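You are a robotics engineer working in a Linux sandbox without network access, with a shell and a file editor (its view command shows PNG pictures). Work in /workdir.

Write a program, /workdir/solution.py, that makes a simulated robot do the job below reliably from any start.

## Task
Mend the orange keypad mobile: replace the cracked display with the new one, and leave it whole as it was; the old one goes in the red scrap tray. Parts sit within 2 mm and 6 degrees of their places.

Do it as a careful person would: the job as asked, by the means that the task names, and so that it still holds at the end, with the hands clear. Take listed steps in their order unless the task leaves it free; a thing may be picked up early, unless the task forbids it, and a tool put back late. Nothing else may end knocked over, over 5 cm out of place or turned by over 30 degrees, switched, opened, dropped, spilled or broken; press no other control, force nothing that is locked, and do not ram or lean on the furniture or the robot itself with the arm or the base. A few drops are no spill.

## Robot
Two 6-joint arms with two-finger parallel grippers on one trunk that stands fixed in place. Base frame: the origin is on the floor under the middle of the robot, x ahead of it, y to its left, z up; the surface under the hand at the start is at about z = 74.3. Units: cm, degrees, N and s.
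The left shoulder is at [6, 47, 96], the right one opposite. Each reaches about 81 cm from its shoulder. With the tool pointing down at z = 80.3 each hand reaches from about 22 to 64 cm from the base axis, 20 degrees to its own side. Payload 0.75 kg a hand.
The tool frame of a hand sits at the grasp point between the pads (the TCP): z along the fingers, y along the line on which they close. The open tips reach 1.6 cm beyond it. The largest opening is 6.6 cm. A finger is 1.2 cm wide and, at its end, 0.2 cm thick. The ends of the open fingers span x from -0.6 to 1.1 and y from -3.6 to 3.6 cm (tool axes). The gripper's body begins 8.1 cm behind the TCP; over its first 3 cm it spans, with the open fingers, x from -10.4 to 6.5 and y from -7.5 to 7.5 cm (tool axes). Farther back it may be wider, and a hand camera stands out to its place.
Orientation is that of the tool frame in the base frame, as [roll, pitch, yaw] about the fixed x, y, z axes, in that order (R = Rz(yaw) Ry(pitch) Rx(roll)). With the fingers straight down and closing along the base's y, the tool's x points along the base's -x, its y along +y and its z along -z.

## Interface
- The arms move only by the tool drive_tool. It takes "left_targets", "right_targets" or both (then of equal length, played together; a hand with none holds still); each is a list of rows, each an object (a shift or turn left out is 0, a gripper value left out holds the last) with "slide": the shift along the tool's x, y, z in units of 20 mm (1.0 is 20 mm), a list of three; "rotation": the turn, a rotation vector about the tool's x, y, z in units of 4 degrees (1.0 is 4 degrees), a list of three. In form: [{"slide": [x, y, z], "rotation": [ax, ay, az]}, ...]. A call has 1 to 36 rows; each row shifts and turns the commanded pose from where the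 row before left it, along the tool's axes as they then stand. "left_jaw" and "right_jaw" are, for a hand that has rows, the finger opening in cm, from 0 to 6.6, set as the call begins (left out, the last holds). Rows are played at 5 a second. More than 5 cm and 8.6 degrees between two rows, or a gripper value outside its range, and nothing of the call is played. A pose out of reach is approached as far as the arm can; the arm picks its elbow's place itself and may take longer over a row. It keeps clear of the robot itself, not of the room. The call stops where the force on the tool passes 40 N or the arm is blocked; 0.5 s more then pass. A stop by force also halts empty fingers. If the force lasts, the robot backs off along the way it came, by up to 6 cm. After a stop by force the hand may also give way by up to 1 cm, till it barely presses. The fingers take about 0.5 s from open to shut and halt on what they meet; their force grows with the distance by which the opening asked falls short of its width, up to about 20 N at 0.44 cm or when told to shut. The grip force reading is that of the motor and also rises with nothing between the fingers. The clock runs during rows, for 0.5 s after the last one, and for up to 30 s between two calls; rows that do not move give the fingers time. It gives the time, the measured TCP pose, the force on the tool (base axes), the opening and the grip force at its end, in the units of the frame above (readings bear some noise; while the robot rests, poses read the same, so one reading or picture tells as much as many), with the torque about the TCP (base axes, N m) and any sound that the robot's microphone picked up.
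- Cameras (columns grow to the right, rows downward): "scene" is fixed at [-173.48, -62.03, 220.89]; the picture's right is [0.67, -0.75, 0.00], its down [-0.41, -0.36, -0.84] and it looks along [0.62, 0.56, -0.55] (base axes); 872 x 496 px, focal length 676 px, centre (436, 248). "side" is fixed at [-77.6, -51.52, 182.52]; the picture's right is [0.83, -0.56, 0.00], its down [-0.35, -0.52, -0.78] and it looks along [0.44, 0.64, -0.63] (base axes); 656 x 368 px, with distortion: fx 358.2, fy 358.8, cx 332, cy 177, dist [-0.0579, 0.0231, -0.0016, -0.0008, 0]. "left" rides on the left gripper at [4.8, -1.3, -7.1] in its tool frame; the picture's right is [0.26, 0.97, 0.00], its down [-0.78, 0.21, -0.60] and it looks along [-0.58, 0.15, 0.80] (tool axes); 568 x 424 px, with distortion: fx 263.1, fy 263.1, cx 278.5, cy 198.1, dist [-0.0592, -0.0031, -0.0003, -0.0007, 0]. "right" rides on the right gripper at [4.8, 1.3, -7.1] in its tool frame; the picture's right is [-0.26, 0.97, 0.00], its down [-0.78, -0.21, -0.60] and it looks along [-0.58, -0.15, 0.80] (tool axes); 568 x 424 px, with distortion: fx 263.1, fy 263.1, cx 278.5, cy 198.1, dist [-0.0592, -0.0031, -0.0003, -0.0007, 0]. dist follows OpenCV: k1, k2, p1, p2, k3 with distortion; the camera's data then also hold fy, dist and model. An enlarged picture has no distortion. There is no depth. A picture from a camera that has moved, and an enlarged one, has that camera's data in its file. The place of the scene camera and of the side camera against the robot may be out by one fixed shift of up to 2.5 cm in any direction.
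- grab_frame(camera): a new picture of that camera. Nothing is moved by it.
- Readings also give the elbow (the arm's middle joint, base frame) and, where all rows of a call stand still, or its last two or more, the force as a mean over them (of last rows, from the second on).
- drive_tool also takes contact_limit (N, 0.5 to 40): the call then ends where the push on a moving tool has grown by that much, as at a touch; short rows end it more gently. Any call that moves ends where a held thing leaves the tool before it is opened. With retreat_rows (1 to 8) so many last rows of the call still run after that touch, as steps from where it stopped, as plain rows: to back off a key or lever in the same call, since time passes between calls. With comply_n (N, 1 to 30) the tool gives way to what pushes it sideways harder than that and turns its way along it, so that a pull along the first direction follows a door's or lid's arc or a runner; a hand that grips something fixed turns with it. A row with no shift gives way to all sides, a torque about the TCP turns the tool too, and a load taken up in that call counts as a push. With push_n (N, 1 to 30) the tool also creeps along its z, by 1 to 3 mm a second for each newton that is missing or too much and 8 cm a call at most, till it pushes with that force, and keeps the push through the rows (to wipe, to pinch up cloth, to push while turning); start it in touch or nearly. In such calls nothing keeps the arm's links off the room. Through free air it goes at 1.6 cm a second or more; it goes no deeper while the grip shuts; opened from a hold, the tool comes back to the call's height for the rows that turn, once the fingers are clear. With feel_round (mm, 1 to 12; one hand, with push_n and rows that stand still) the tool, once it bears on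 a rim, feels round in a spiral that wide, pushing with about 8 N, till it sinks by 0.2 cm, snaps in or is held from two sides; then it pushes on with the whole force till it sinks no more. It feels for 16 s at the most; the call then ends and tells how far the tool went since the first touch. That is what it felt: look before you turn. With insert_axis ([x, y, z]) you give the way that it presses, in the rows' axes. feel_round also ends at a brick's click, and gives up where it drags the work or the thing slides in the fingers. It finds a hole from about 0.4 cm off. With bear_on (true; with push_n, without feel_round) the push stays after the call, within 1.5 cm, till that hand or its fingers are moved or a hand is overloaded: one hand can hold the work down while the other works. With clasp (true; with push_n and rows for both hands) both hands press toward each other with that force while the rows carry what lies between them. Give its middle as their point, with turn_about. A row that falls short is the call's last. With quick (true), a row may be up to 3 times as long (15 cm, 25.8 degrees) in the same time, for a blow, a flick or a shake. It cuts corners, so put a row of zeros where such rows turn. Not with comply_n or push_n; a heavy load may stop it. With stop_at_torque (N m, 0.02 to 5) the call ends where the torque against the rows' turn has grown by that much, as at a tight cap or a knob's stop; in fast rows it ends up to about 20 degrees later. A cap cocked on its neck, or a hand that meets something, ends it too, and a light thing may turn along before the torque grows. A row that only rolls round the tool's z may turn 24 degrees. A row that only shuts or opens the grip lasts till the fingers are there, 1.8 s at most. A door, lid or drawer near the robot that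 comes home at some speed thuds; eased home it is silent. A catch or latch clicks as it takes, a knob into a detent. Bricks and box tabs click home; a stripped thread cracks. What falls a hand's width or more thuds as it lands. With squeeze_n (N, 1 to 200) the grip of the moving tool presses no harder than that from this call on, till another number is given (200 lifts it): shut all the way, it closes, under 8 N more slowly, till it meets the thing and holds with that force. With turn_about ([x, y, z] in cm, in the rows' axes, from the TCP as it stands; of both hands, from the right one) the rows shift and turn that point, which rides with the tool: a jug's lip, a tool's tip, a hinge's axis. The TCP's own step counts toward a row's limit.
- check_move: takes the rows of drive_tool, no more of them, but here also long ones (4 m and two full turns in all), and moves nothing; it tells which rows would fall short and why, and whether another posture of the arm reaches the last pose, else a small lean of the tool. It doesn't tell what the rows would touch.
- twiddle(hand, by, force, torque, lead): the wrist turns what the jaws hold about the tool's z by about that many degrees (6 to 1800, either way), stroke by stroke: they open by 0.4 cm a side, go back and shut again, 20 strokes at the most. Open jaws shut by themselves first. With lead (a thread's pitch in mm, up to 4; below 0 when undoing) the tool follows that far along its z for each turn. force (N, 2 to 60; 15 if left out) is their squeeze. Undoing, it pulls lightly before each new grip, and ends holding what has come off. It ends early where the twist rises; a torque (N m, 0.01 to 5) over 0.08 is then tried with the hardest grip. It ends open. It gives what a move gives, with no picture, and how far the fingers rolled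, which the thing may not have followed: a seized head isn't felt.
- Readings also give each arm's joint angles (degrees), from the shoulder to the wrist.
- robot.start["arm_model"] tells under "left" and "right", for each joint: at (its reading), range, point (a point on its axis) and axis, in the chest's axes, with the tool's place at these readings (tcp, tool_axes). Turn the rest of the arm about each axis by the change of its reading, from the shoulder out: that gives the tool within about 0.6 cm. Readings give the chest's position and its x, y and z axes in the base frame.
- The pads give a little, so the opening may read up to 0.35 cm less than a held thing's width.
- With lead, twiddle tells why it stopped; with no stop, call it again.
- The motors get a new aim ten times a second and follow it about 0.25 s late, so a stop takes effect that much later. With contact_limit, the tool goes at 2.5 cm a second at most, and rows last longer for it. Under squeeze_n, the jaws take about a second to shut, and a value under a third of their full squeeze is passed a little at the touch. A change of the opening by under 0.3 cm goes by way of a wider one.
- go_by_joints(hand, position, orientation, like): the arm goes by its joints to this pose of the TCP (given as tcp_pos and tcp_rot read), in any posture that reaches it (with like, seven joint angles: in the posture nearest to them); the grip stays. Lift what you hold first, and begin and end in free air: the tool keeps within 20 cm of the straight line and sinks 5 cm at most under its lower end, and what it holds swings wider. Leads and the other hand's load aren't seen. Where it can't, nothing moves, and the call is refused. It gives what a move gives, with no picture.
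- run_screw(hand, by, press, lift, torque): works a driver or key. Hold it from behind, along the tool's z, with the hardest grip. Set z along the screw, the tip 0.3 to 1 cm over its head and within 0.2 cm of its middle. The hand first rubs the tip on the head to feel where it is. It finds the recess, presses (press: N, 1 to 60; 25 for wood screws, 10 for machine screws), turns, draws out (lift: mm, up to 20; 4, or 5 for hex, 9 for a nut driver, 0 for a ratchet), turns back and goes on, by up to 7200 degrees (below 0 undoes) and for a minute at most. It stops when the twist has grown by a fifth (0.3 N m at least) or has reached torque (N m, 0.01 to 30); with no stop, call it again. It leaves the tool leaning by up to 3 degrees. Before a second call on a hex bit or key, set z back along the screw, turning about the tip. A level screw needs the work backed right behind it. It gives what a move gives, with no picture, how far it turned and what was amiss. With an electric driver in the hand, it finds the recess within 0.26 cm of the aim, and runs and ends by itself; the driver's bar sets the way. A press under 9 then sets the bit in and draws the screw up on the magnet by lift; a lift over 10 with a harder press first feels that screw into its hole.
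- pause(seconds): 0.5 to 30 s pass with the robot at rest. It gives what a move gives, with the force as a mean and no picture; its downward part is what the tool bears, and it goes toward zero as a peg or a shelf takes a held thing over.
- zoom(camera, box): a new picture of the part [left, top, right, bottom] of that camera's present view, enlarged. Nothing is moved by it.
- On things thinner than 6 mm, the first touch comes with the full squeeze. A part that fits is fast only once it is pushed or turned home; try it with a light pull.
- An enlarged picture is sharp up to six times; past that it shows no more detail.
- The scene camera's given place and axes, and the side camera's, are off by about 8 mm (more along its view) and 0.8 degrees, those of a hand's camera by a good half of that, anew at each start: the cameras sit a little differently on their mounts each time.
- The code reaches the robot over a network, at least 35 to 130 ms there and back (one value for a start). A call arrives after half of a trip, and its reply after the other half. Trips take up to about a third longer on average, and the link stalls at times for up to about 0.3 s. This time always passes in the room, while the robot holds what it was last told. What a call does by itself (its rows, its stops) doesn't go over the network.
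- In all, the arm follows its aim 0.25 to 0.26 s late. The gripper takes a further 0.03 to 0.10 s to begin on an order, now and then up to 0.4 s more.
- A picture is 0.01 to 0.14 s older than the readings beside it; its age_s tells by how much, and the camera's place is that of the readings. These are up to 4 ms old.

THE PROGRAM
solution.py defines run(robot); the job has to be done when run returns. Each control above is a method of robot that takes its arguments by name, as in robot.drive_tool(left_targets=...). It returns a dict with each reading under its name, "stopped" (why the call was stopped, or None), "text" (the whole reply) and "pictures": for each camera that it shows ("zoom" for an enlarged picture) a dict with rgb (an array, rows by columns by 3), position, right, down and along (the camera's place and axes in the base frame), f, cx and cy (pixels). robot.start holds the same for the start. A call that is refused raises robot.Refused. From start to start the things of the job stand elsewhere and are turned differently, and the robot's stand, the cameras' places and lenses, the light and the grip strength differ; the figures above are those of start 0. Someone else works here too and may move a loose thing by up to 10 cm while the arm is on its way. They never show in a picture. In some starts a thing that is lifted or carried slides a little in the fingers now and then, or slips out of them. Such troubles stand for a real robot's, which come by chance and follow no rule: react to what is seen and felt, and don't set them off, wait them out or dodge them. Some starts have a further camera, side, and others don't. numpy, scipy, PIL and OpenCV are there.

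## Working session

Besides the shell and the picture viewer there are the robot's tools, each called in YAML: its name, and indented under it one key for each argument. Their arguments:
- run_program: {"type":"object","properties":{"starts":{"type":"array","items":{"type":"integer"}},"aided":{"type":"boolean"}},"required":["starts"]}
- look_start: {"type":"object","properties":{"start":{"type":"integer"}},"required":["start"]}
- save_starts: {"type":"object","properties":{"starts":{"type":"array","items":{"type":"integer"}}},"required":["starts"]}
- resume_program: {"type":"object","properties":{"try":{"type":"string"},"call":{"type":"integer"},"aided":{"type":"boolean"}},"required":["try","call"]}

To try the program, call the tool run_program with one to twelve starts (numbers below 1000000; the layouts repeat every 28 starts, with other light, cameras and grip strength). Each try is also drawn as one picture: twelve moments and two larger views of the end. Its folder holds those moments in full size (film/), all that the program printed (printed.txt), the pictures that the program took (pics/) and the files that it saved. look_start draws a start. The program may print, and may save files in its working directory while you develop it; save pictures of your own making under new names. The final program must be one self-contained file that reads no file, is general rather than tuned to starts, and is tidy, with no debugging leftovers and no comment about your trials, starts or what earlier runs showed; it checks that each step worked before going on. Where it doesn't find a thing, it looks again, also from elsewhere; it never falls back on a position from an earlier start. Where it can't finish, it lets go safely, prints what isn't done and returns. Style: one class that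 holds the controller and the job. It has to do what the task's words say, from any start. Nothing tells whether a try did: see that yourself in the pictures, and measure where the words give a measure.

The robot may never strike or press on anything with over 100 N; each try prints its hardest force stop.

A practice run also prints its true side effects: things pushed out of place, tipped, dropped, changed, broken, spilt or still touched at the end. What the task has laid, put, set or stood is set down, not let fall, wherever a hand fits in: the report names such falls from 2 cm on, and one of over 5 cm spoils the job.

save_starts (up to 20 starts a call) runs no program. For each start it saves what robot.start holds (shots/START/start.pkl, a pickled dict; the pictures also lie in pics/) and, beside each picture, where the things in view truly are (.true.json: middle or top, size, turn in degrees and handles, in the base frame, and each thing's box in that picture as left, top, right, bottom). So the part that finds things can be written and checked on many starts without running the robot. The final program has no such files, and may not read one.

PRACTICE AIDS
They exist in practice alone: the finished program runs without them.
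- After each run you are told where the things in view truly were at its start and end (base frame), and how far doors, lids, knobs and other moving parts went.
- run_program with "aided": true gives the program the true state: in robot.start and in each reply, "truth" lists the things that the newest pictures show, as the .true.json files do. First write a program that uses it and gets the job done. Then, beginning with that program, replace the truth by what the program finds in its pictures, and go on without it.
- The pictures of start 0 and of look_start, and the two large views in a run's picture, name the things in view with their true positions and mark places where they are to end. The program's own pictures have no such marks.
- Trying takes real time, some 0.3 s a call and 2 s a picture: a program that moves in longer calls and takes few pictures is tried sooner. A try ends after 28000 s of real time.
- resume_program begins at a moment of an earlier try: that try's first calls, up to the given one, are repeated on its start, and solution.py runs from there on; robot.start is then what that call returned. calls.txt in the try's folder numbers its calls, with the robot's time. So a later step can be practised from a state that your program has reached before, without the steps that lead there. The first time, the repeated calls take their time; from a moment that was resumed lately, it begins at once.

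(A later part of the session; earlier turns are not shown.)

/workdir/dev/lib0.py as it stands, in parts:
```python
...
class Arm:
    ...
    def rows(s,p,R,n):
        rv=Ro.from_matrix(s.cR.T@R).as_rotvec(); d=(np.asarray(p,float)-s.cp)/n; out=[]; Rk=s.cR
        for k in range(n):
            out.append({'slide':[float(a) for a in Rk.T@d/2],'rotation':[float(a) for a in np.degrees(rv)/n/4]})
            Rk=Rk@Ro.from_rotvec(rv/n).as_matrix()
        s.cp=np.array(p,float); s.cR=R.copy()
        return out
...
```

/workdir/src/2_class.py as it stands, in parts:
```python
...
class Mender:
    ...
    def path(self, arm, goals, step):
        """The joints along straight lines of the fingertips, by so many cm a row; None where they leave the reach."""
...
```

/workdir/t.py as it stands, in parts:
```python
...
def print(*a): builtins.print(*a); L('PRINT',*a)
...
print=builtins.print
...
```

run_program:
  starts: [300,301,302,303,304,305,306,307,308,309,310,311]

```text
start 300: the program ran to its end; ended at 797 s after 693 calls; force stops 0; side effects: none; picture: runs/050_start300/film.png
truly, at the start (base frame, cm): new display middle [49.2, -14.7, 74.9], turned -53.0 degrees; front shell middle [45.0, -1.0, 76.9], turned -90.0 degrees; grey middle frame middle [45.0, -1.0, 77.3], turned -90.0 degrees; orange back cover middle [45.0, -1.0, 78.2], turned -90.0 degrees; red scrap tray top [32.0, -21.0, 74.7], turned -93.0 degrees; red scrap tray middle [32.0, -21.0, 75.5], turned -93.0 degrees; white spray pump middle [28.5, -39.3, 78.7], turned -90.0 degrees; yellow cloth middle [46.0, -42.5, 75.5]
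truly, at the end (base frame, cm): new display middle [45.0, -4.3, 76.9], turned -90.0 degrees; blue main board middle [45.0, -1.0, 77.4], turned -90.0 degrees; green phone battery middle [45.0, 1.8, 77.8], turned -90.0 degrees; black speaker box middle [45.0, -4.4, 77.8], turned -90.0 degrees; camera module middle [45.0, -6.2, 77.8], turned -90.0 degrees; front shell middle [45.0, -1.0, 76.9], turned -90.0 degrees; grey middle frame middle [45.0, -1.0, 77.3], turned -90.0 degrees; orange back cover middle [45.0, -1.0, 78.2], turned -90.0 degrees; cracked display middle [32.0, -20.9, 75.0], turned -94.0 degrees; red scrap tray top [31.7, -21.0, 74.7], turned -93.0 degrees; white spray pump middle [28.5, -39.3, 78.7], turned -90.0 degrees; red scrap tray middle [31.7, -21.0, 75.5], turned -93.0 degrees; yellow cloth middle [46.0, -42.5, 75.5]
Trying again: the battery slipped out of the fingers.
The new display is in, the phone is closed and the cracked display lies in the tray.

start 301: the program ran to its end; ended at 688 s after 653 calls; force stops 0; side effects: none; picture: runs/050_start301/film.png
truly, at the start (base frame, cm): new display middle [57.7, -18.9, 74.6], turned -57.0 degrees; front shell middle [50.0, -6.0, 76.9], turned -90.0 degrees; grey middle frame middle [50.0, -6.0, 77.3], turned -90.0 degrees; orange back cover middle [50.0, -6.0, 78.2], turned -90.0 degrees; red scrap tray top [43.0, -26.9, 74.7], turned 95.0 degrees; red scrap tray middle [43.0, -26.9, 75.5], turned 95.0 degrees; white spray pump middle [33.5, -44.3, 78.7], turned -90.0 degrees; yellow cloth middle [51.0, -47.5, 75.5]
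truly, at the end (base frame, cm): new display middle [50.0, -9.2, 76.9], turned -90.0 degrees; front shell middle [50.0, -6.0, 76.9], turned -90.0 degrees; grey middle frame middle [50.0, -6.0, 77.3], turned -90.0 degrees; orange back cover middle [50.0, -6.0, 78.2], turned -90.0 degrees; cracked display middle [42.9, -26.9, 75.0], turned -85.0 degrees; red scrap tray top [42.8, -26.9, 74.7], turned 95.0 degrees; white spray pump middle [33.5, -44.3, 78.7], turned -90.0 degrees; red scrap tray middle [42.8, -26.9, 75.5], turned 95.0 degrees; yellow cloth middle [51.0, -47.5, 75.5]
The new display is in, the phone is closed and the cracked display lies in the tray.

start 302: the program ran to its end; ended at 735 s after 733 calls; force stops 0; side effects: none; picture: runs/050_start302/film.png
truly, at the start (base frame, cm): new display middle [52.9, -28.4, 75.1], turned -90.0 degrees; front shell middle [50.0, -6.0, 76.9], turned -90.0 degrees; grey middle frame middle [50.0, -6.0, 77.3], turned -90.0 degrees; orange back cover middle [50.0, -6.0, 78.2], turned -90.0 degrees; red scrap tray top [37.0, -26.0, 74.7], turned -93.0 degrees; white spray pump middle [33.5, -44.3, 78.7], turned -90.0 degrees; red scrap tray middle [37.0, -26.0, 75.5], turned -93.0 degrees; yellow cloth middle [51.0, -47.5, 75.5]
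truly, at the end (base frame, cm): front shell middle [50.0, -6.0, 76.9], turned -90.0 degrees; grey middle frame middle [50.0, -6.0, 77.3], turned -90.0 degrees; orange back cover middle [50.0, -6.0, 78.2], turned -90.0 degrees; cracked display middle [37.1, -25.8, 75.0], turned -93.0 degrees; red scrap tray top [37.2, -25.9, 74.7], turned -93.0 degrees; white spray pump middle [33.5, -44.3, 78.7], turned -90.0 degrees; red scrap tray middle [37.2, -25.9, 75.5], turned -93.0 degrees; yellow cloth middle [51.0, -47.5, 75.5]
Trying again: the battery is not where it was.
The new display is in, the phone is closed and the cracked display lies in the tray.

start 303: the program ran to its end; ended at 583 s after 546 calls; force stops 0; side effects: none; picture: runs/050_start303/film.png
truly, at the start (base frame, cm): new display middle [49.1, 0.2, 74.6], turned -82.0 degrees; front shell middle [45.0, 14.0, 76.9], turned -90.0 degrees; grey middle frame middle [45.0, 14.0, 77.3], turned -90.0 degrees; orange back cover middle [45.0, 14.0, 78.2], turned -90.0 degrees; red scrap tray top [32.0, -6.0, 74.7], turned -93.0 degrees; white spray pump middle [28.5, -24.3, 78.7], turned -90.0 degrees; red scrap tray middle [32.0, -6.0, 75.5], turned -93.0 degrees; yellow cloth middle [46.0, -27.5, 75.5]; phone repair leaflet middle [73.5, 16.9, 87.3], turned -89.0 degrees
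truly, at the end (base frame, cm): new display middle [45.0, 10.8, 76.9], turned -90.0 degrees; blue main board middle [45.0, 14.0, 77.4], turned -90.0 degrees; green phone battery middle [44.9, 16.9, 77.8], turned -90.0 degrees; black speaker box middle [45.0, 10.6, 77.8], turned -90.0 degrees; camera module middle [45.0, 8.8, 77.8], turned -90.0 degrees; front shell middle [45.0, 14.0, 76.9], turned -90.0 degrees; grey middle frame middle [45.0, 14.0, 77.3], turned -90.0 degrees; orange back cover middle [45.0, 14.0, 78.2], turned -90.0 degrees; cracked display middle [31.9, -6.1, 75.0], turned -93.0 degrees; red scrap tray top [31.9, -6.0, 74.7], turned -93.0 degrees; white spray pump middle [28.5, -24.3, 78.7], turned -90.0 degrees; yellow cloth middle [46.0, -27.5, 75.5]; red scrap tray middle [31.9, -6.0, 75.5], turned -93.0 degrees; white tray middle [67.8, -38.0, 75.5], turned -90.0 degrees
The new display is in, the phone is closed and the cracked display lies in the tray.

start 304: the program ran to its end; ended at 674 s after 673 calls; force stops 0; side effects: none; picture: runs/050_start304/film.png
truly, at the start (base frame, cm): new display middle [50.7, -22.0, 75.1], turned -100.0 degrees; front shell middle [45.0, -6.0, 76.9], turned -90.0 degrees; grey middle frame middle [45.0, -6.0, 77.3], turned -90.0 degrees; orange back cover middle [45.0, -6.0, 78.2], turned -90.0 degrees; red scrap tray top [32.0, -26.0, 74.7], turned -93.0 degrees; white spray pump middle [28.5, -44.3, 78.7], turned -90.0 degrees; yellow cloth middle [46.0, -47.5, 75.5]; red scrap tray middle [32.0, -26.0, 75.5], turned -93.0 degrees
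truly, at the end (base frame, cm): new display middle [45.0, -9.2, 76.9], turned -90.0 degrees; front shell middle [45.0, -6.0, 76.9], turned -90.0 degrees; grey middle frame middle [45.0, -6.0, 77.3], turned -90.0 degrees; orange back cover middle [45.0, -6.0, 78.2], turned -90.0 degrees; cracked display middle [32.0, -26.0, 75.0], turned -93.0 degrees; red scrap tray top [32.0, -26.0, 74.7], turned -93.0 degrees; white spray pump middle [28.5, -44.3, 78.7], turned -90.0 degrees; red scrap tray middle [32.0, -26.0, 75.5], turned -93.0 degrees; yellow cloth middle [46.0, -47.5, 75.5]
Trying again: the fingers missed the middle frame.
Trying again: the middle frame is not where it was.
The new display is in, the phone is closed and the cracked display lies in the tray.

start 305: the program ran to its end; ended at 623 s after 607 calls; force stops 0; side effects: none; picture: runs/050_start305/film.png
truly, at the start (base frame, cm): new display middle [44.7, -12.2, 75.2], turned -78.0 degrees; front shell middle [45.0, 4.0, 76.9], turned -90.0 degrees; grey middle frame middle [45.0, 4.0, 77.3], turned -90.0 degrees; orange back cover middle [45.0, 4.0, 78.2], turned -90.0 degrees; red scrap tray top [32.0, -16.0, 74.7], turned -93.0 degrees; white spray pump middle [28.5, -34.3, 78.7], turned -90.0 degrees; red scrap tray middle [32.0, -16.0, 75.5], turned -93.0 degrees; yellow cloth middle [46.0, -37.5, 75.5]; phone repair leaflet middle [73.8, 9.4, 87.3], turned -84.0 degrees
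truly, at the end (base frame, cm): new display middle [45.0, 0.7, 76.9], turned -90.0 degrees; blue main board middle [45.0, 4.0, 77.4], turned -90.0 degrees; green phone battery middle [45.0, 6.9, 77.8], turned -90.0 degrees; black speaker box middle [44.9, 0.5, 77.8], turned -90.0 degrees; camera module middle [45.0, -1.2, 77.8], turned -90.0 degrees; front shell middle [45.0, 4.0, 76.9], turned -90.0 degrees; grey middle frame middle [45.0, 4.0, 77.3], turned -90.0 degrees; orange back cover middle [45.0, 4.0, 78.2], turned -90.0 degrees; cracked display middle [32.0, -15.9, 75.0], turned -93.0 degrees; red scrap tray top [31.9, -16.0, 74.7], turned -93.0 degrees; white spray pump middle [28.5, -34.3, 78.7], turned -90.0 degrees; yellow cloth middle [46.0, -37.5, 75.5]; red scrap tray middle [31.9, -16.0, 75.5], turned -93.0 degrees
The new display is in, the phone is closed and the cracked display lies in the tray.

start 306: the program ran to its end; ended at 876 s after 839 calls; force stops 0; side effects: none; picture: runs/050_start306/film.png
truly, at the start (base frame, cm): new display middle [37.4, -14.3, 74.6], turned -73.0 degrees; front shell middle [45.0, -6.0, 76.9], turned -90.0 degrees; grey middle frame middle [45.0, -6.0, 77.3], turned -90.0 degrees; orange back cover middle [45.0, -6.0, 78.2], turned -90.0 degrees; red scrap tray top [32.0, -26.0, 74.7], turned -93.0 degrees; white spray pump middle [28.5, -44.3, 78.7], turned -90.0 degrees; red scrap tray middle [32.0, -26.0, 75.5], turned -93.0 degrees; yellow cloth middle [46.0, -47.5, 75.5]; phone repair leaflet middle [73.5, -2.9, 87.3], turned -98.0 degrees
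truly, at the end (base frame, cm): new display middle [45.0, -9.2, 76.9], turned -90.0 degrees; front shell middle [45.0, -6.0, 76.9], turned -90.0 degrees; grey middle frame middle [45.0, -6.0, 77.3], turned -90.0 degrees; orange back cover middle [45.0, -6.0, 78.2], turned -90.0 degrees; cracked display middle [31.8, -25.9, 75.0], turned -93.0 degrees; red scrap tray top [31.8, -26.0, 74.7], turned -93.0 degrees; white spray pump middle [28.5, -44.3, 78.7], turned -90.0 degrees; red scrap tray middle [31.8, -26.0, 75.5], turned -93.0 degrees; yellow cloth middle [46.0, -47.5, 75.5]
The new display is in, the phone is closed and the cracked display lies in the tray.

start 307: the program ran to its end; ended at 681 s after 643 calls; force stops 0; side effects: none; picture: runs/050_start307/film.png
truly, at the start (base frame, cm): new display middle [44.8, -18.3, 75.1], turned -82.0 degrees; front shell middle [45.0, 4.0, 76.9], turned -90.0 degrees; grey middle frame middle [45.0, 4.0, 77.3], turned -90.0 degrees; orange back cover middle [45.0, 4.0, 78.2], turned -90.0 degrees; red scrap tray top [32.0, -16.0, 74.7], turned -93.0 degrees; red scrap tray middle [32.0, -16.0, 75.5], turned -93.0 degrees; white spray pump middle [28.5, -34.3, 78.7], turned -90.0 degrees; yellow cloth middle [46.0, -37.5, 75.5]
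truly, at the end (base frame, cm): new display middle [45.0, 0.8, 76.9], turned -90.0 degrees; blue main board middle [45.0, 4.0, 77.4], turned -90.0 degrees; green phone battery middle [45.0, 6.9, 77.8], turned -90.0 degrees; black speaker box middle [45.0, 0.6, 77.8], turned -90.0 degrees; camera module middle [45.0, -1.2, 77.8], turned -90.0 degrees; front shell middle [45.0, 4.0, 76.9], turned -90.0 degrees; grey middle frame middle [45.0, 4.0, 77.3], turned -90.0 degrees; orange back cover middle [45.0, 4.0, 78.2], turned -90.0 degrees; cracked display middle [32.0, -15.9, 75.0], turned -93.0 degrees; red scrap tray top [31.8, -16.0, 74.7], turned -93.0 degrees; white spray pump middle [28.5, -34.3, 78.7], turned -90.0 degrees; yellow cloth middle [46.0, -37.5, 75.5]; red scrap tray middle [31.8, -16.0, 75.5], turned -93.0 degrees
Trying again: the fingers missed the camera module.
The new display is in, the phone is closed and the cracked display lies in the tray.

start 308: the program ran to its end; ended at 780 s after 676 calls; force stops 0; side effects: none; picture: runs/050_start308/film.png
truly, at the start (base frame, cm): new display middle [51.1, -11.9, 75.1], turned -89.0 degrees; front shell middle [45.0, 4.0, 76.9], turned -90.0 degrees; grey middle frame middle [45.0, 4.0, 77.3], turned -90.0 degrees; orange back cover middle [45.0, 4.0, 78.2], turned -90.0 degrees; red scrap tray top [38.8, -16.1, 74.7], turned 89.0 degrees; red scrap tray middle [38.8, -16.1, 75.5], turned 89.0 degrees; white spray pump middle [28.5, -34.3, 78.7], turned -90.0 degrees; yellow cloth middle [46.0, -37.5, 75.5]
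truly, at the end (base frame, cm): new display middle [45.0, 0.8, 76.9], turned -90.0 degrees; blue main board middle [45.0, 4.0, 77.4], turned -90.0 degrees; green phone battery middle [45.0, 6.9, 77.8], turned -90.0 degrees; black speaker box middle [44.9, 0.6, 77.8], turned -90.0 degrees; camera module middle [44.9, -1.2, 77.8], turned -90.0 degrees; front shell middle [45.0, 4.0, 76.9], turned -90.0 degrees; grey middle frame middle [45.0, 4.0, 77.3], turned -90.0 degrees; orange back cover middle [45.0, 4.0, 78.2], turned -90.0 degrees; cracked display middle [39.0, -15.9, 75.0], turned -91.0 degrees; red scrap tray top [38.8, -16.1, 74.7], turned 89.0 degrees; white spray pump middle [28.5, -34.3, 78.7], turned -90.0 degrees; yellow cloth middle [46.0, -37.5, 75.5]; red scrap tray middle [38.8, -16.1, 75.5], turned 89.0 degrees
Trying again: the battery slipped out of the fingers.
Trying again: the battery slipped out of the fingers.
The new display is in, the phone is closed and the cracked display lies in the tray.

start 309: the program ran to its end; ended at 713 s after 634 calls; force stops 0; side effects: none; picture: runs/050_start309/film.png
truly, at the start (base frame, cm): new display middle [53.0, -8.8, 74.6], turned -72.0 degrees; front shell middle [45.0, 4.0, 76.9], turned -90.0 degrees; grey middle frame middle [45.0, 4.0, 77.3], turned -90.0 degrees; orange back cover middle [45.0, 4.0, 78.2], turned -90.0 degrees; red scrap tray top [32.0, -16.0, 74.7], turned -93.0 degrees; red scrap tray middle [32.0, -16.0, 75.5], turned -93.0 degrees; white spray pump middle [28.5, -34.3, 78.7], turned -90.0 degrees; yellow cloth middle [46.0, -37.5, 75.5]; phone repair leaflet middle [73.6, 2.6, 87.3], turned -81.0 degrees
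truly, at the end (base frame, cm): new display middle [45.0, 0.7, 76.9], turned -90.0 degrees; blue main board middle [45.0, 4.0, 77.4], turned -90.0 degrees; green phone battery middle [45.0, 6.9, 77.8], turned -90.0 degrees; black speaker box middle [45.0, 0.6, 77.8], turned -90.0 degrees; camera module middle [45.0, -1.2, 77.8], turned -90.0 degrees; front shell middle [45.0, 4.0, 76.9], turned -90.0 degrees; grey middle frame middle [45.0, 4.0, 77.3], turned -90.0 degrees; orange back cover middle [45.0, 4.0, 78.2], turned -90.0 degrees; cracked display middle [31.8, -16.1, 75.0], turned -93.0 degrees; red scrap tray top [31.8, -16.0, 74.7], turned -93.0 degrees; white spray pump middle [28.5, -34.3, 78.7], turned -90.0 degrees; yellow cloth middle [46.0, -37.5, 75.5]; red scrap tray middle [31.8, -16.0, 75.5], turned -93.0 degrees
The new display is in, the phone is closed and the cracked display lies in the tray.

start 310: the program ran to its end; ended at 699 s after 613 calls; force stops 0; side effects: none; picture: runs/050_start310/film.png
truly, at the start (base frame, cm): new display middle [48.3, -10.1, 74.6], turned -93.0 degrees; front shell middle [45.0, 4.0, 76.9], turned -90.0 degrees; grey middle frame middle [45.0, 4.0, 77.3], turned -90.0 degrees; orange back cover middle [45.0, 4.0, 78.2], turned -90.0 degrees; red scrap tray top [32.0, -16.0, 74.7], turned -93.0 degrees; red scrap tray middle [32.0, -16.0, 75.5], turned -93.0 degrees; white spray pump middle [28.5, -34.3, 78.7], turned -90.0 degrees
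truly, at the end (base frame, cm): new display middle [45.0, 0.8, 76.9], turned -90.0 degrees; front shell middle [45.0, 4.0, 76.9], turned -90.0 degrees; grey middle frame middle [45.0, 4.0, 77.3], turned -90.0 degrees; orange back cover middle [45.0, 4.0, 78.2], turned -90.0 degrees; cracked display middle [32.2, -15.9, 75.0], turned -93.0 degrees; red scrap tray top [32.0, -16.0, 74.7], turned -93.0 degrees; white spray pump middle [28.5, -34.3, 78.7], turned -90.0 degrees; yellow cloth middle [46.0, -37.5, 75.5]; red scrap tray middle [32.0, -16.0, 75.5], turned -93.0 degrees
The new display is in, the phone is closed and the cracked display lies in the tray.

start 311: the program ran to its end; ended at 627 s after 567 calls; force stops 0; side effects: none; picture: runs/050_start311/film.png
truly, at the start (base frame, cm): new display middle [36.9, 5.0, 74.6], turned -78.0 degrees; front shell middle [45.0, 14.0, 76.9], turned -90.0 degrees; grey middle frame middle [45.0, 14.0, 77.3], turned -90.0 degrees; orange back cover middle [45.0, 14.0, 78.2], turned -90.0 degrees; red scrap tray top [32.0, -6.0, 74.7], turned -93.0 degrees; red scrap tray middle [32.0, -6.0, 75.5], turned -93.0 degrees; white spray pump middle [28.5, -24.3, 78.7], turned -90.0 degrees; yellow cloth middle [46.0, -27.5, 75.5]; phone repair leaflet middle [74.0, 7.4, 87.3], turned -87.0 degrees
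truly, at the end (base frame, cm): new display middle [45.0, 10.8, 76.9], turned -90.0 degrees; green phone battery middle [44.9, 16.9, 77.8], turned -90.0 degrees; black speaker box middle [45.0, 10.6, 77.8], turned -90.0 degrees; camera module middle [45.0, 8.8, 77.8], turned -90.0 degrees; front shell middle [45.0, 14.0, 76.9], turned -90.0 degrees; grey middle frame middle [45.0, 14.0, 77.3], turned -90.0 degrees; orange back cover middle [45.0, 14.0, 78.2], turned -90.0 degrees; cracked display middle [31.9, -5.9, 75.0], turned -93.0 degrees; red scrap tray top [31.9, -6.0, 74.7], turned -93.0 degrees; white spray pump middle [28.5, -24.3, 78.7], turned -90.0 degrees; yellow cloth middle [46.0, -27.5, 75.5]; red scrap tray middle [31.9, -6.0, 75.5], turned -93.0 degrees; white tray middle [67.8, -38.0, 75.5], turned -90.0 degrees
The new display is in, the phone is closed and the cracked display lies in the tray.
```

View /workdir/runs/050_start302/film.png

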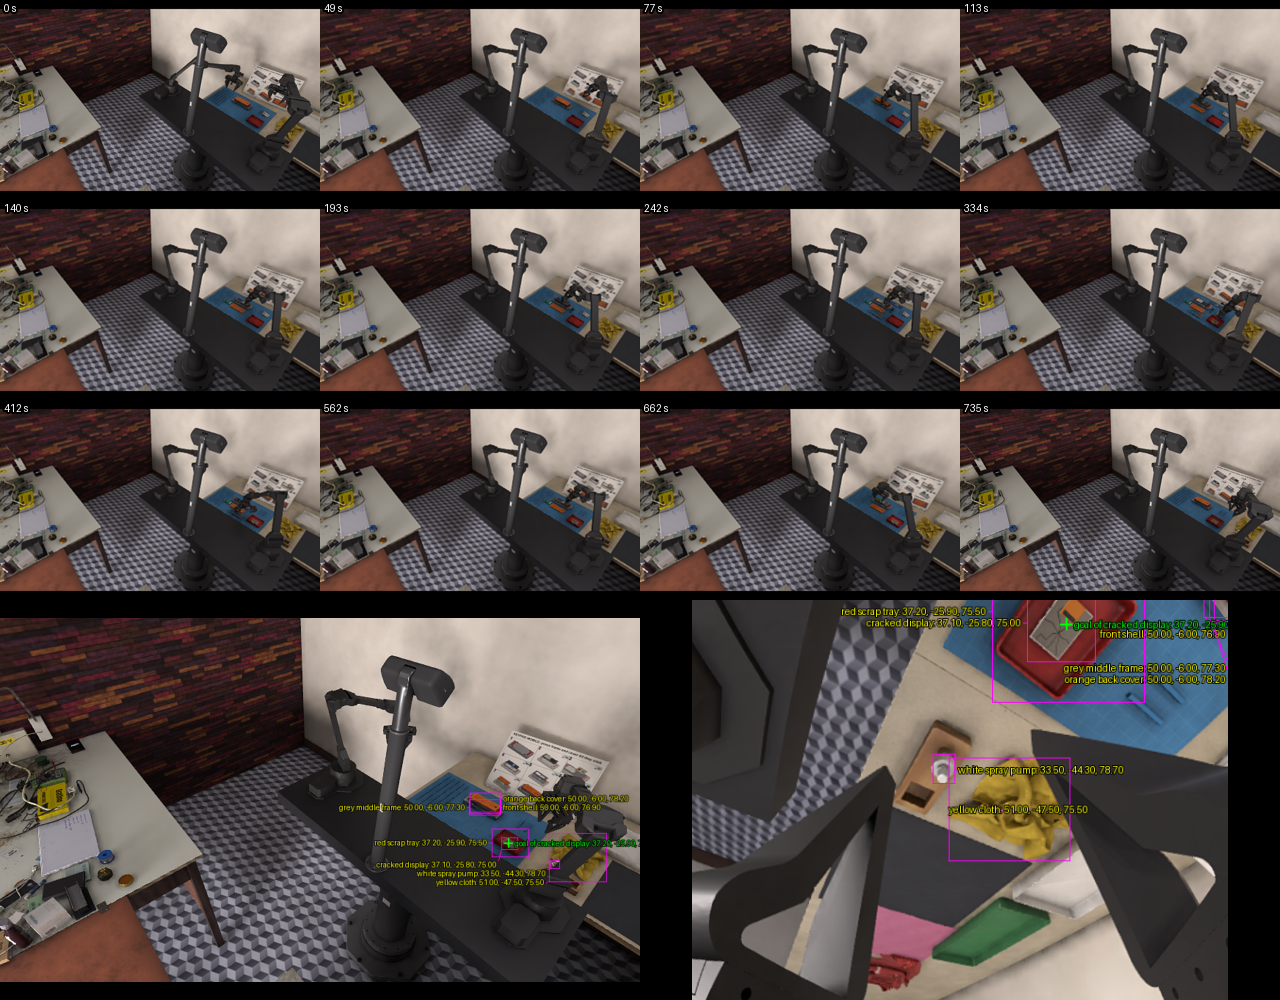

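```bash
cd /workdir && ls runs/050_start302 runs/050_start302/film && ls runs/050_start302/pics | wc -l && ls runs/050_start302/pics | tail -30 && tail -40 runs/050_start302/calls.txt | cut -c1-220
```

```text
runs/050_start302:
calls.txt
film
film.png
pics
printed.txt
solution.py

runs/050_start302/film:
00_0s.png
01_49s.png
02_77s.png
03_113s.png
04_140s.png
05_193s.png
06_242s.png
07_334s.png
08_412s.png
09_562s.png
10_662s.png
11_735s.png
276
694_zoom.json
694_zoom.png
697_zoom.json
697_zoom.png
700_zoom.json
700_zoom.png
704_zoom.json
704_zoom.png
707_right.json
707_right.png
708_zoom.json
708_zoom.png
720_zoom.json
720_zoom.png
727_zoom.json
727_zoom.png
728_right.json
728_right.png
730_zoom.json
730_zoom.png
731_zoom.json
731_zoom.png
742_zoom.json
742_zoom.png
766_zoom.json
766_zoom.png
769_zoom.json
769_zoom.png
772_zoom.json
772_zoom.png
694 697.6 s drive_tool
695 698.4 s drive_tool
696 699.3 s drive_tool
697 700.1 s drive_tool
698 700.8 s drive_tool
699 701.6 s drive_tool
700 702.8 s drive_tool
701 703.5 s drive_tool
702 704.4 s drive_tool
703 705.2 s drive_tool
704 706.0 s drive_tool
705 706.7 s drive_tool
706 707.5 s drive_tool
707 708.3 s drive_tool
708 709.0 s drive_tool
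709 709.8 s drive_tool
710 710.6 s drive_tool
711 711.4 s drive_tool
712 712.1 s drive_tool
713 712.9 s drive_tool
714 713.7 s drive_tool
715 714.6 s drive_tool
716 714.7 s zoom
717 716.3 s drive_tool
718 718.0 s drive_tool
719 718.1 s zoom
720 719.1 s go_by_joints
721 720.4 s drive_tool
722 720.4 s zoom
723 722.0 s drive_tool
724 722.9 s drive_tool
725 723.7 s drive_tool
726 724.6 s drive_tool
727 725.6 s drive_tool
728 726.5 s drive_tool
729 728.5 s drive_tool
730 729.7 s drive_tool
731 730.9 s drive_tool
732 731.6 s go_by_joints
733 735.2 s drive_tool
```

```bash
cd /workdir && cat > inside.py <<'E'
import sys,glob,os,cv2,numpy as np,json
run=sys.argv[1]
tiles=[]
for d in sorted(glob.glob(f'runs/{run}_start*')):
    pics=sorted(glob.glob(d+'/pics/*_right.png')+glob.glob(d+'/pics/*_left.png'),key=lambda p:int(os.path.basename(p).split('_')[0]))
    im=cv2.imread(pics[-1]); im=cv2.resize(im,(568,424))[20:340,80:500]
    cv2.putText(im,d.split('start')[1],(4,18),0,0.6,(0,255,255),2)
    tiles.append(im)
while len(tiles)%4: tiles.append(tiles[0]*0)
cv2.imwrite(f'/tmp/inside_{run}.png',np.vstack([np.hstack(tiles[i:i+4]) for i in range(0,len(tiles),4)]))
E
python3 inside.py 050
```

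```text
(no output)
```

View /tmp/inside_050.png

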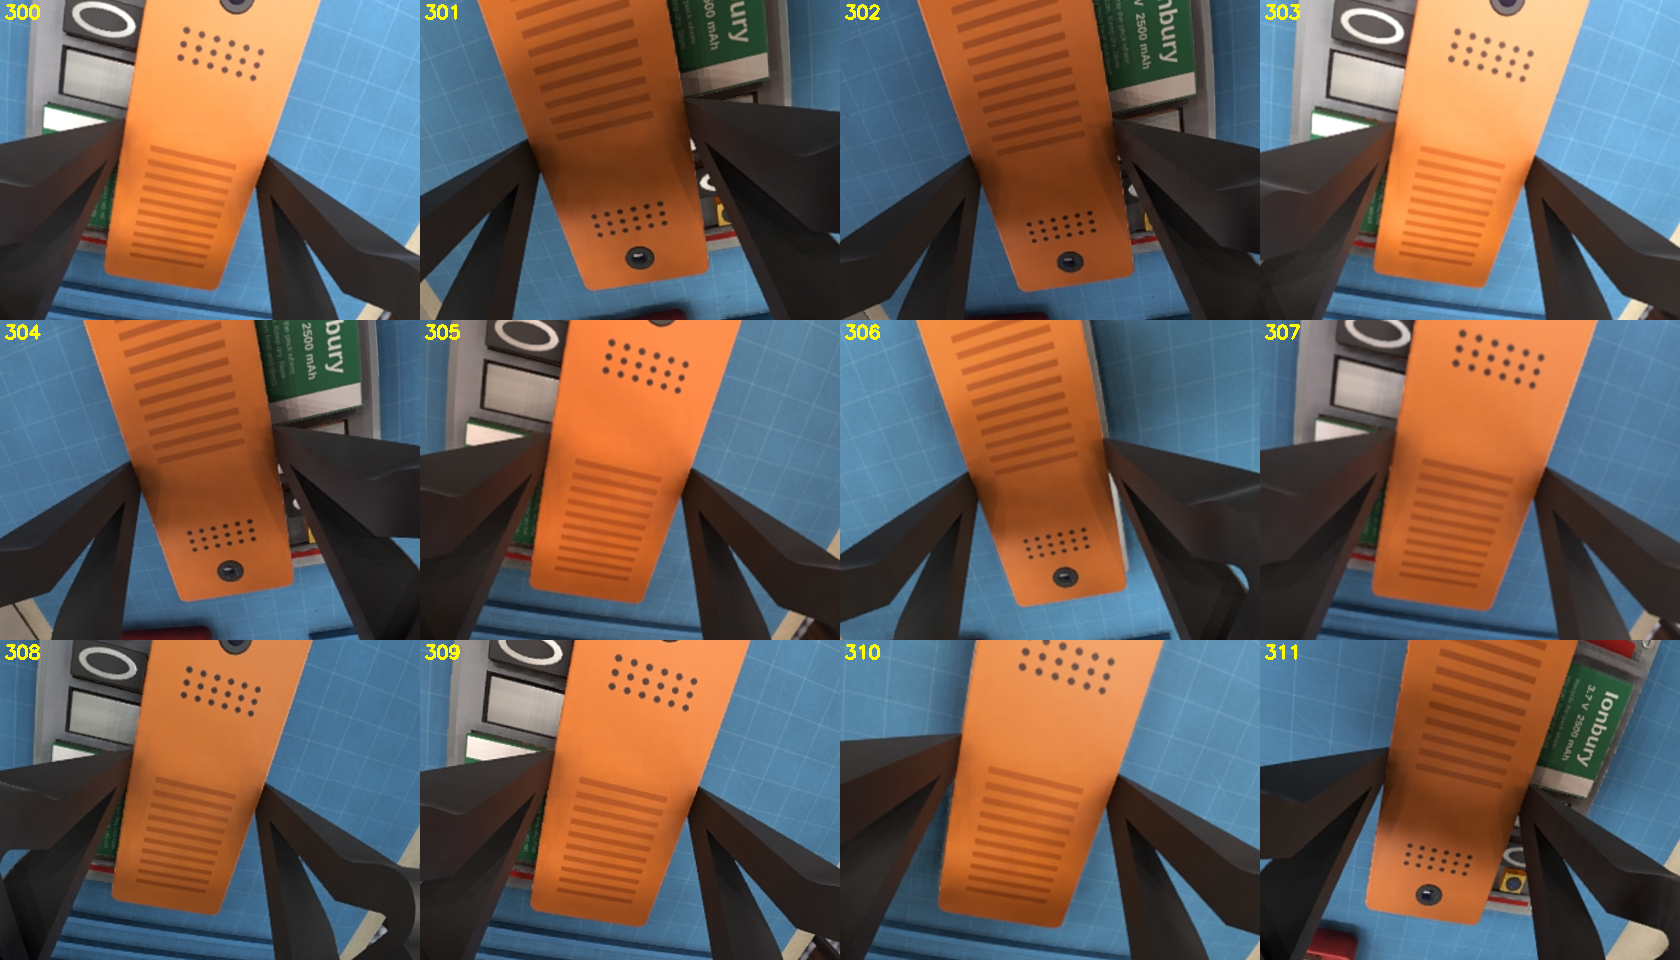

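```bash
cd /workdir && cat > inside.py <<'E'
import sys,glob,os,cv2,numpy as np,json
run=sys.argv[1]; only=sys.argv[2:]
tiles=[]
def frac(im,lo,hi):
    return (cv2.inRange(cv2.cvtColor(im,cv2.COLOR_BGR2HSV),lo,hi)>0).mean()
for d in sorted(glob.glob(f'runs/{run}_start*')):
    s=d.split('start')[1]
    if only and s not in only: continue
    pics=sorted(glob.glob(d+'/pics/*_zoom.png'),key=lambda p:int(os.path.basename(p).split('_')[0]))
    got=[]
    for p in pics[::-1]:
        im=cv2.imread(p)
        if frac(im,(5,150,120),(16,255,255))<0.06 and frac(im,(60,70,40),(88,255,255))>0.04:
            got.append((p,im))
            if len(got)==2: break
    for p,im in got[::-1]:
        im=cv2.resize(im,(320,239)); cv2.putText(im,s+' '+os.path.basename(p)[:3],(4,18),0,0.6,(0,255,255),2); tiles.append(im)
while len(tiles)%6: tiles.append(tiles[0]*0)
cv2.imwrite(f'/tmp/inside_{run}.png',np.vstack([np.hstack(tiles[i:i+6]) for i in range(0,len(tiles),6)]))
E
python3 inside.py 050
```

```text
(no output)
```

View /tmp/inside_050.png

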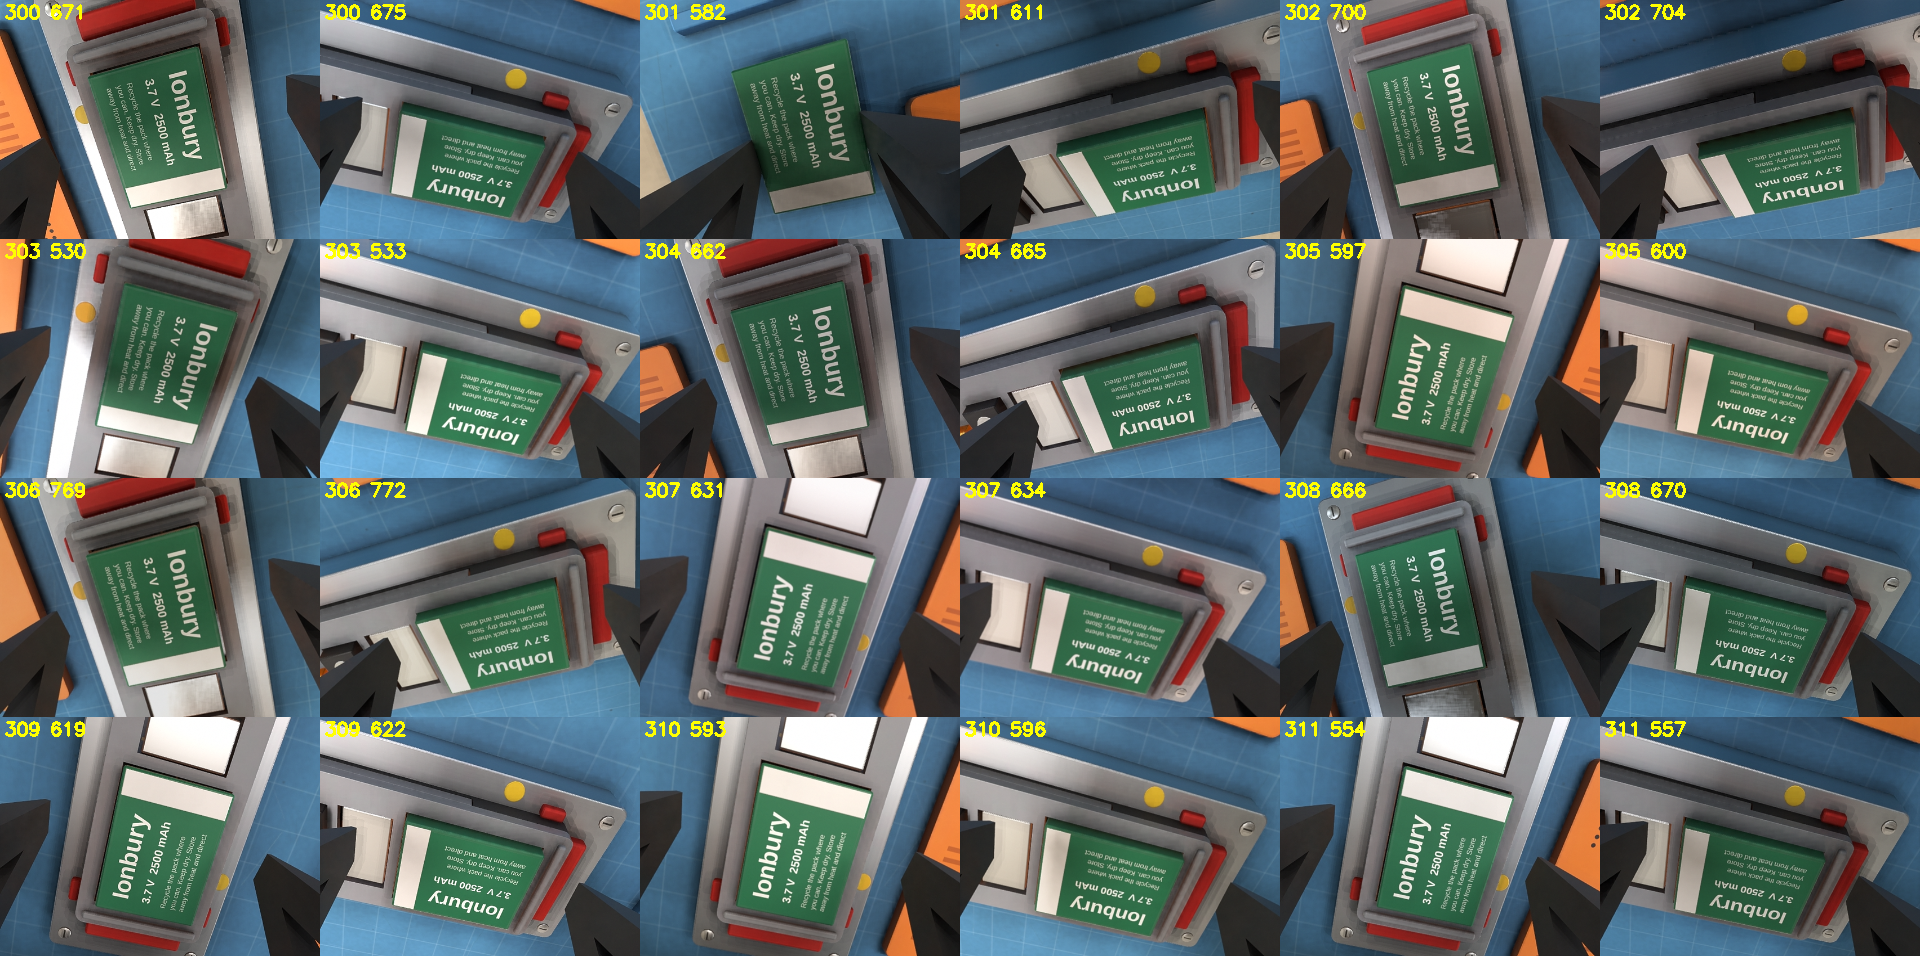

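```bash
cd /workdir && cat > seats.py <<'E'
# seat-check close-ups: zooms that follow "go_by_joints, drive_tool(s)" twice in a row (look from above, then side look)
import sys,glob,os,cv2,numpy as np,re
run=sys.argv[1]; rows=[]
for s in sys.argv[2:]:
    d=f'runs/{run}_start{s}'
    calls=[l.split()[-1] for l in open(d+'/calls.txt') if re.match(r'\d+ ',l)]
    pics=sorted([p for p in glob.glob(d+'/pics/*.png') if not os.path.basename(p).startswith('000')],key=lambda p:int(os.path.basename(p).split('_')[0]))
    code=''.join({'zoom':'z','grab_frame':'f','go_by_joints':'j'}.get(c,'d') for c in calls)
    idx=np.cumsum([c in 'zf' for c in code])-1
    n=idx[-1]+1
    pics=pics[-n:] if len(pics)>=n else None
    if pics is None: print(s,'fewer pictures than calls',n); continue
    t=[]
    for m in re.finditer(r'jd{1,2}(z)f?jd{1,2}zf?(?=j)',code):
        im=cv2.resize(cv2.imread(pics[idx[m.start(1)]]),(300,224)); cv2.putText(im,s,(4,18),0,0.6,(0,255,255),2); t.append(im)
    print(s,len(t)); t=t[-6:]
    while len(t)<6: t.append(np.zeros((224,300,3),np.uint8))
    rows.append(np.hstack(t))
cv2.imwrite(f'/tmp/seats_{run}.png',np.vstack(rows))
E
python3 seats.py 050 301 302 304 306 310
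```

```text
301 5
302 5
304 4
306 5
310 3
```

View /tmp/seats_050.png

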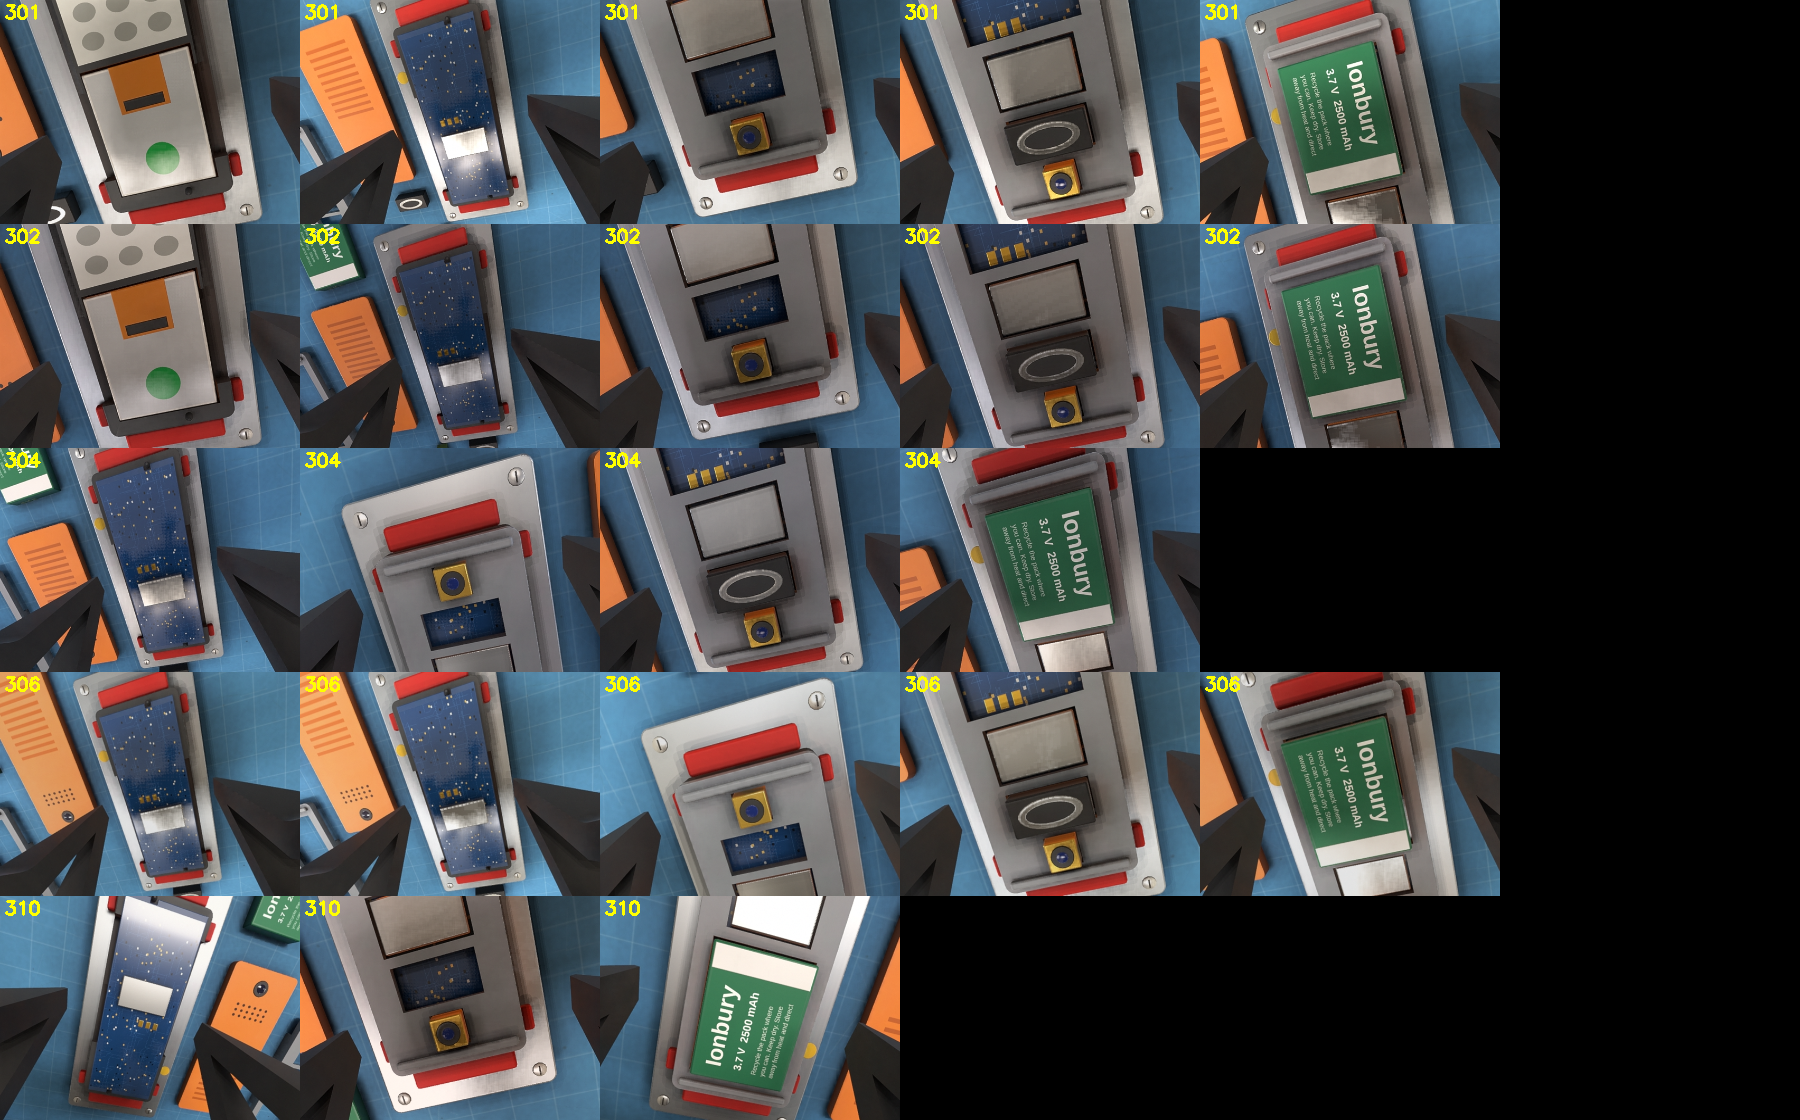

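```bash
cd /workdir && sed -i "s/jd{1,2}(z)f?jd{1,2}zf?(?=j)/jd{1,2}(z)f?d{0,2}jd{1,2}zf?(?=d{0,2}j)/" seats.py && python3 seats.py 050 310 311
```

```text
310 5
311 4
```

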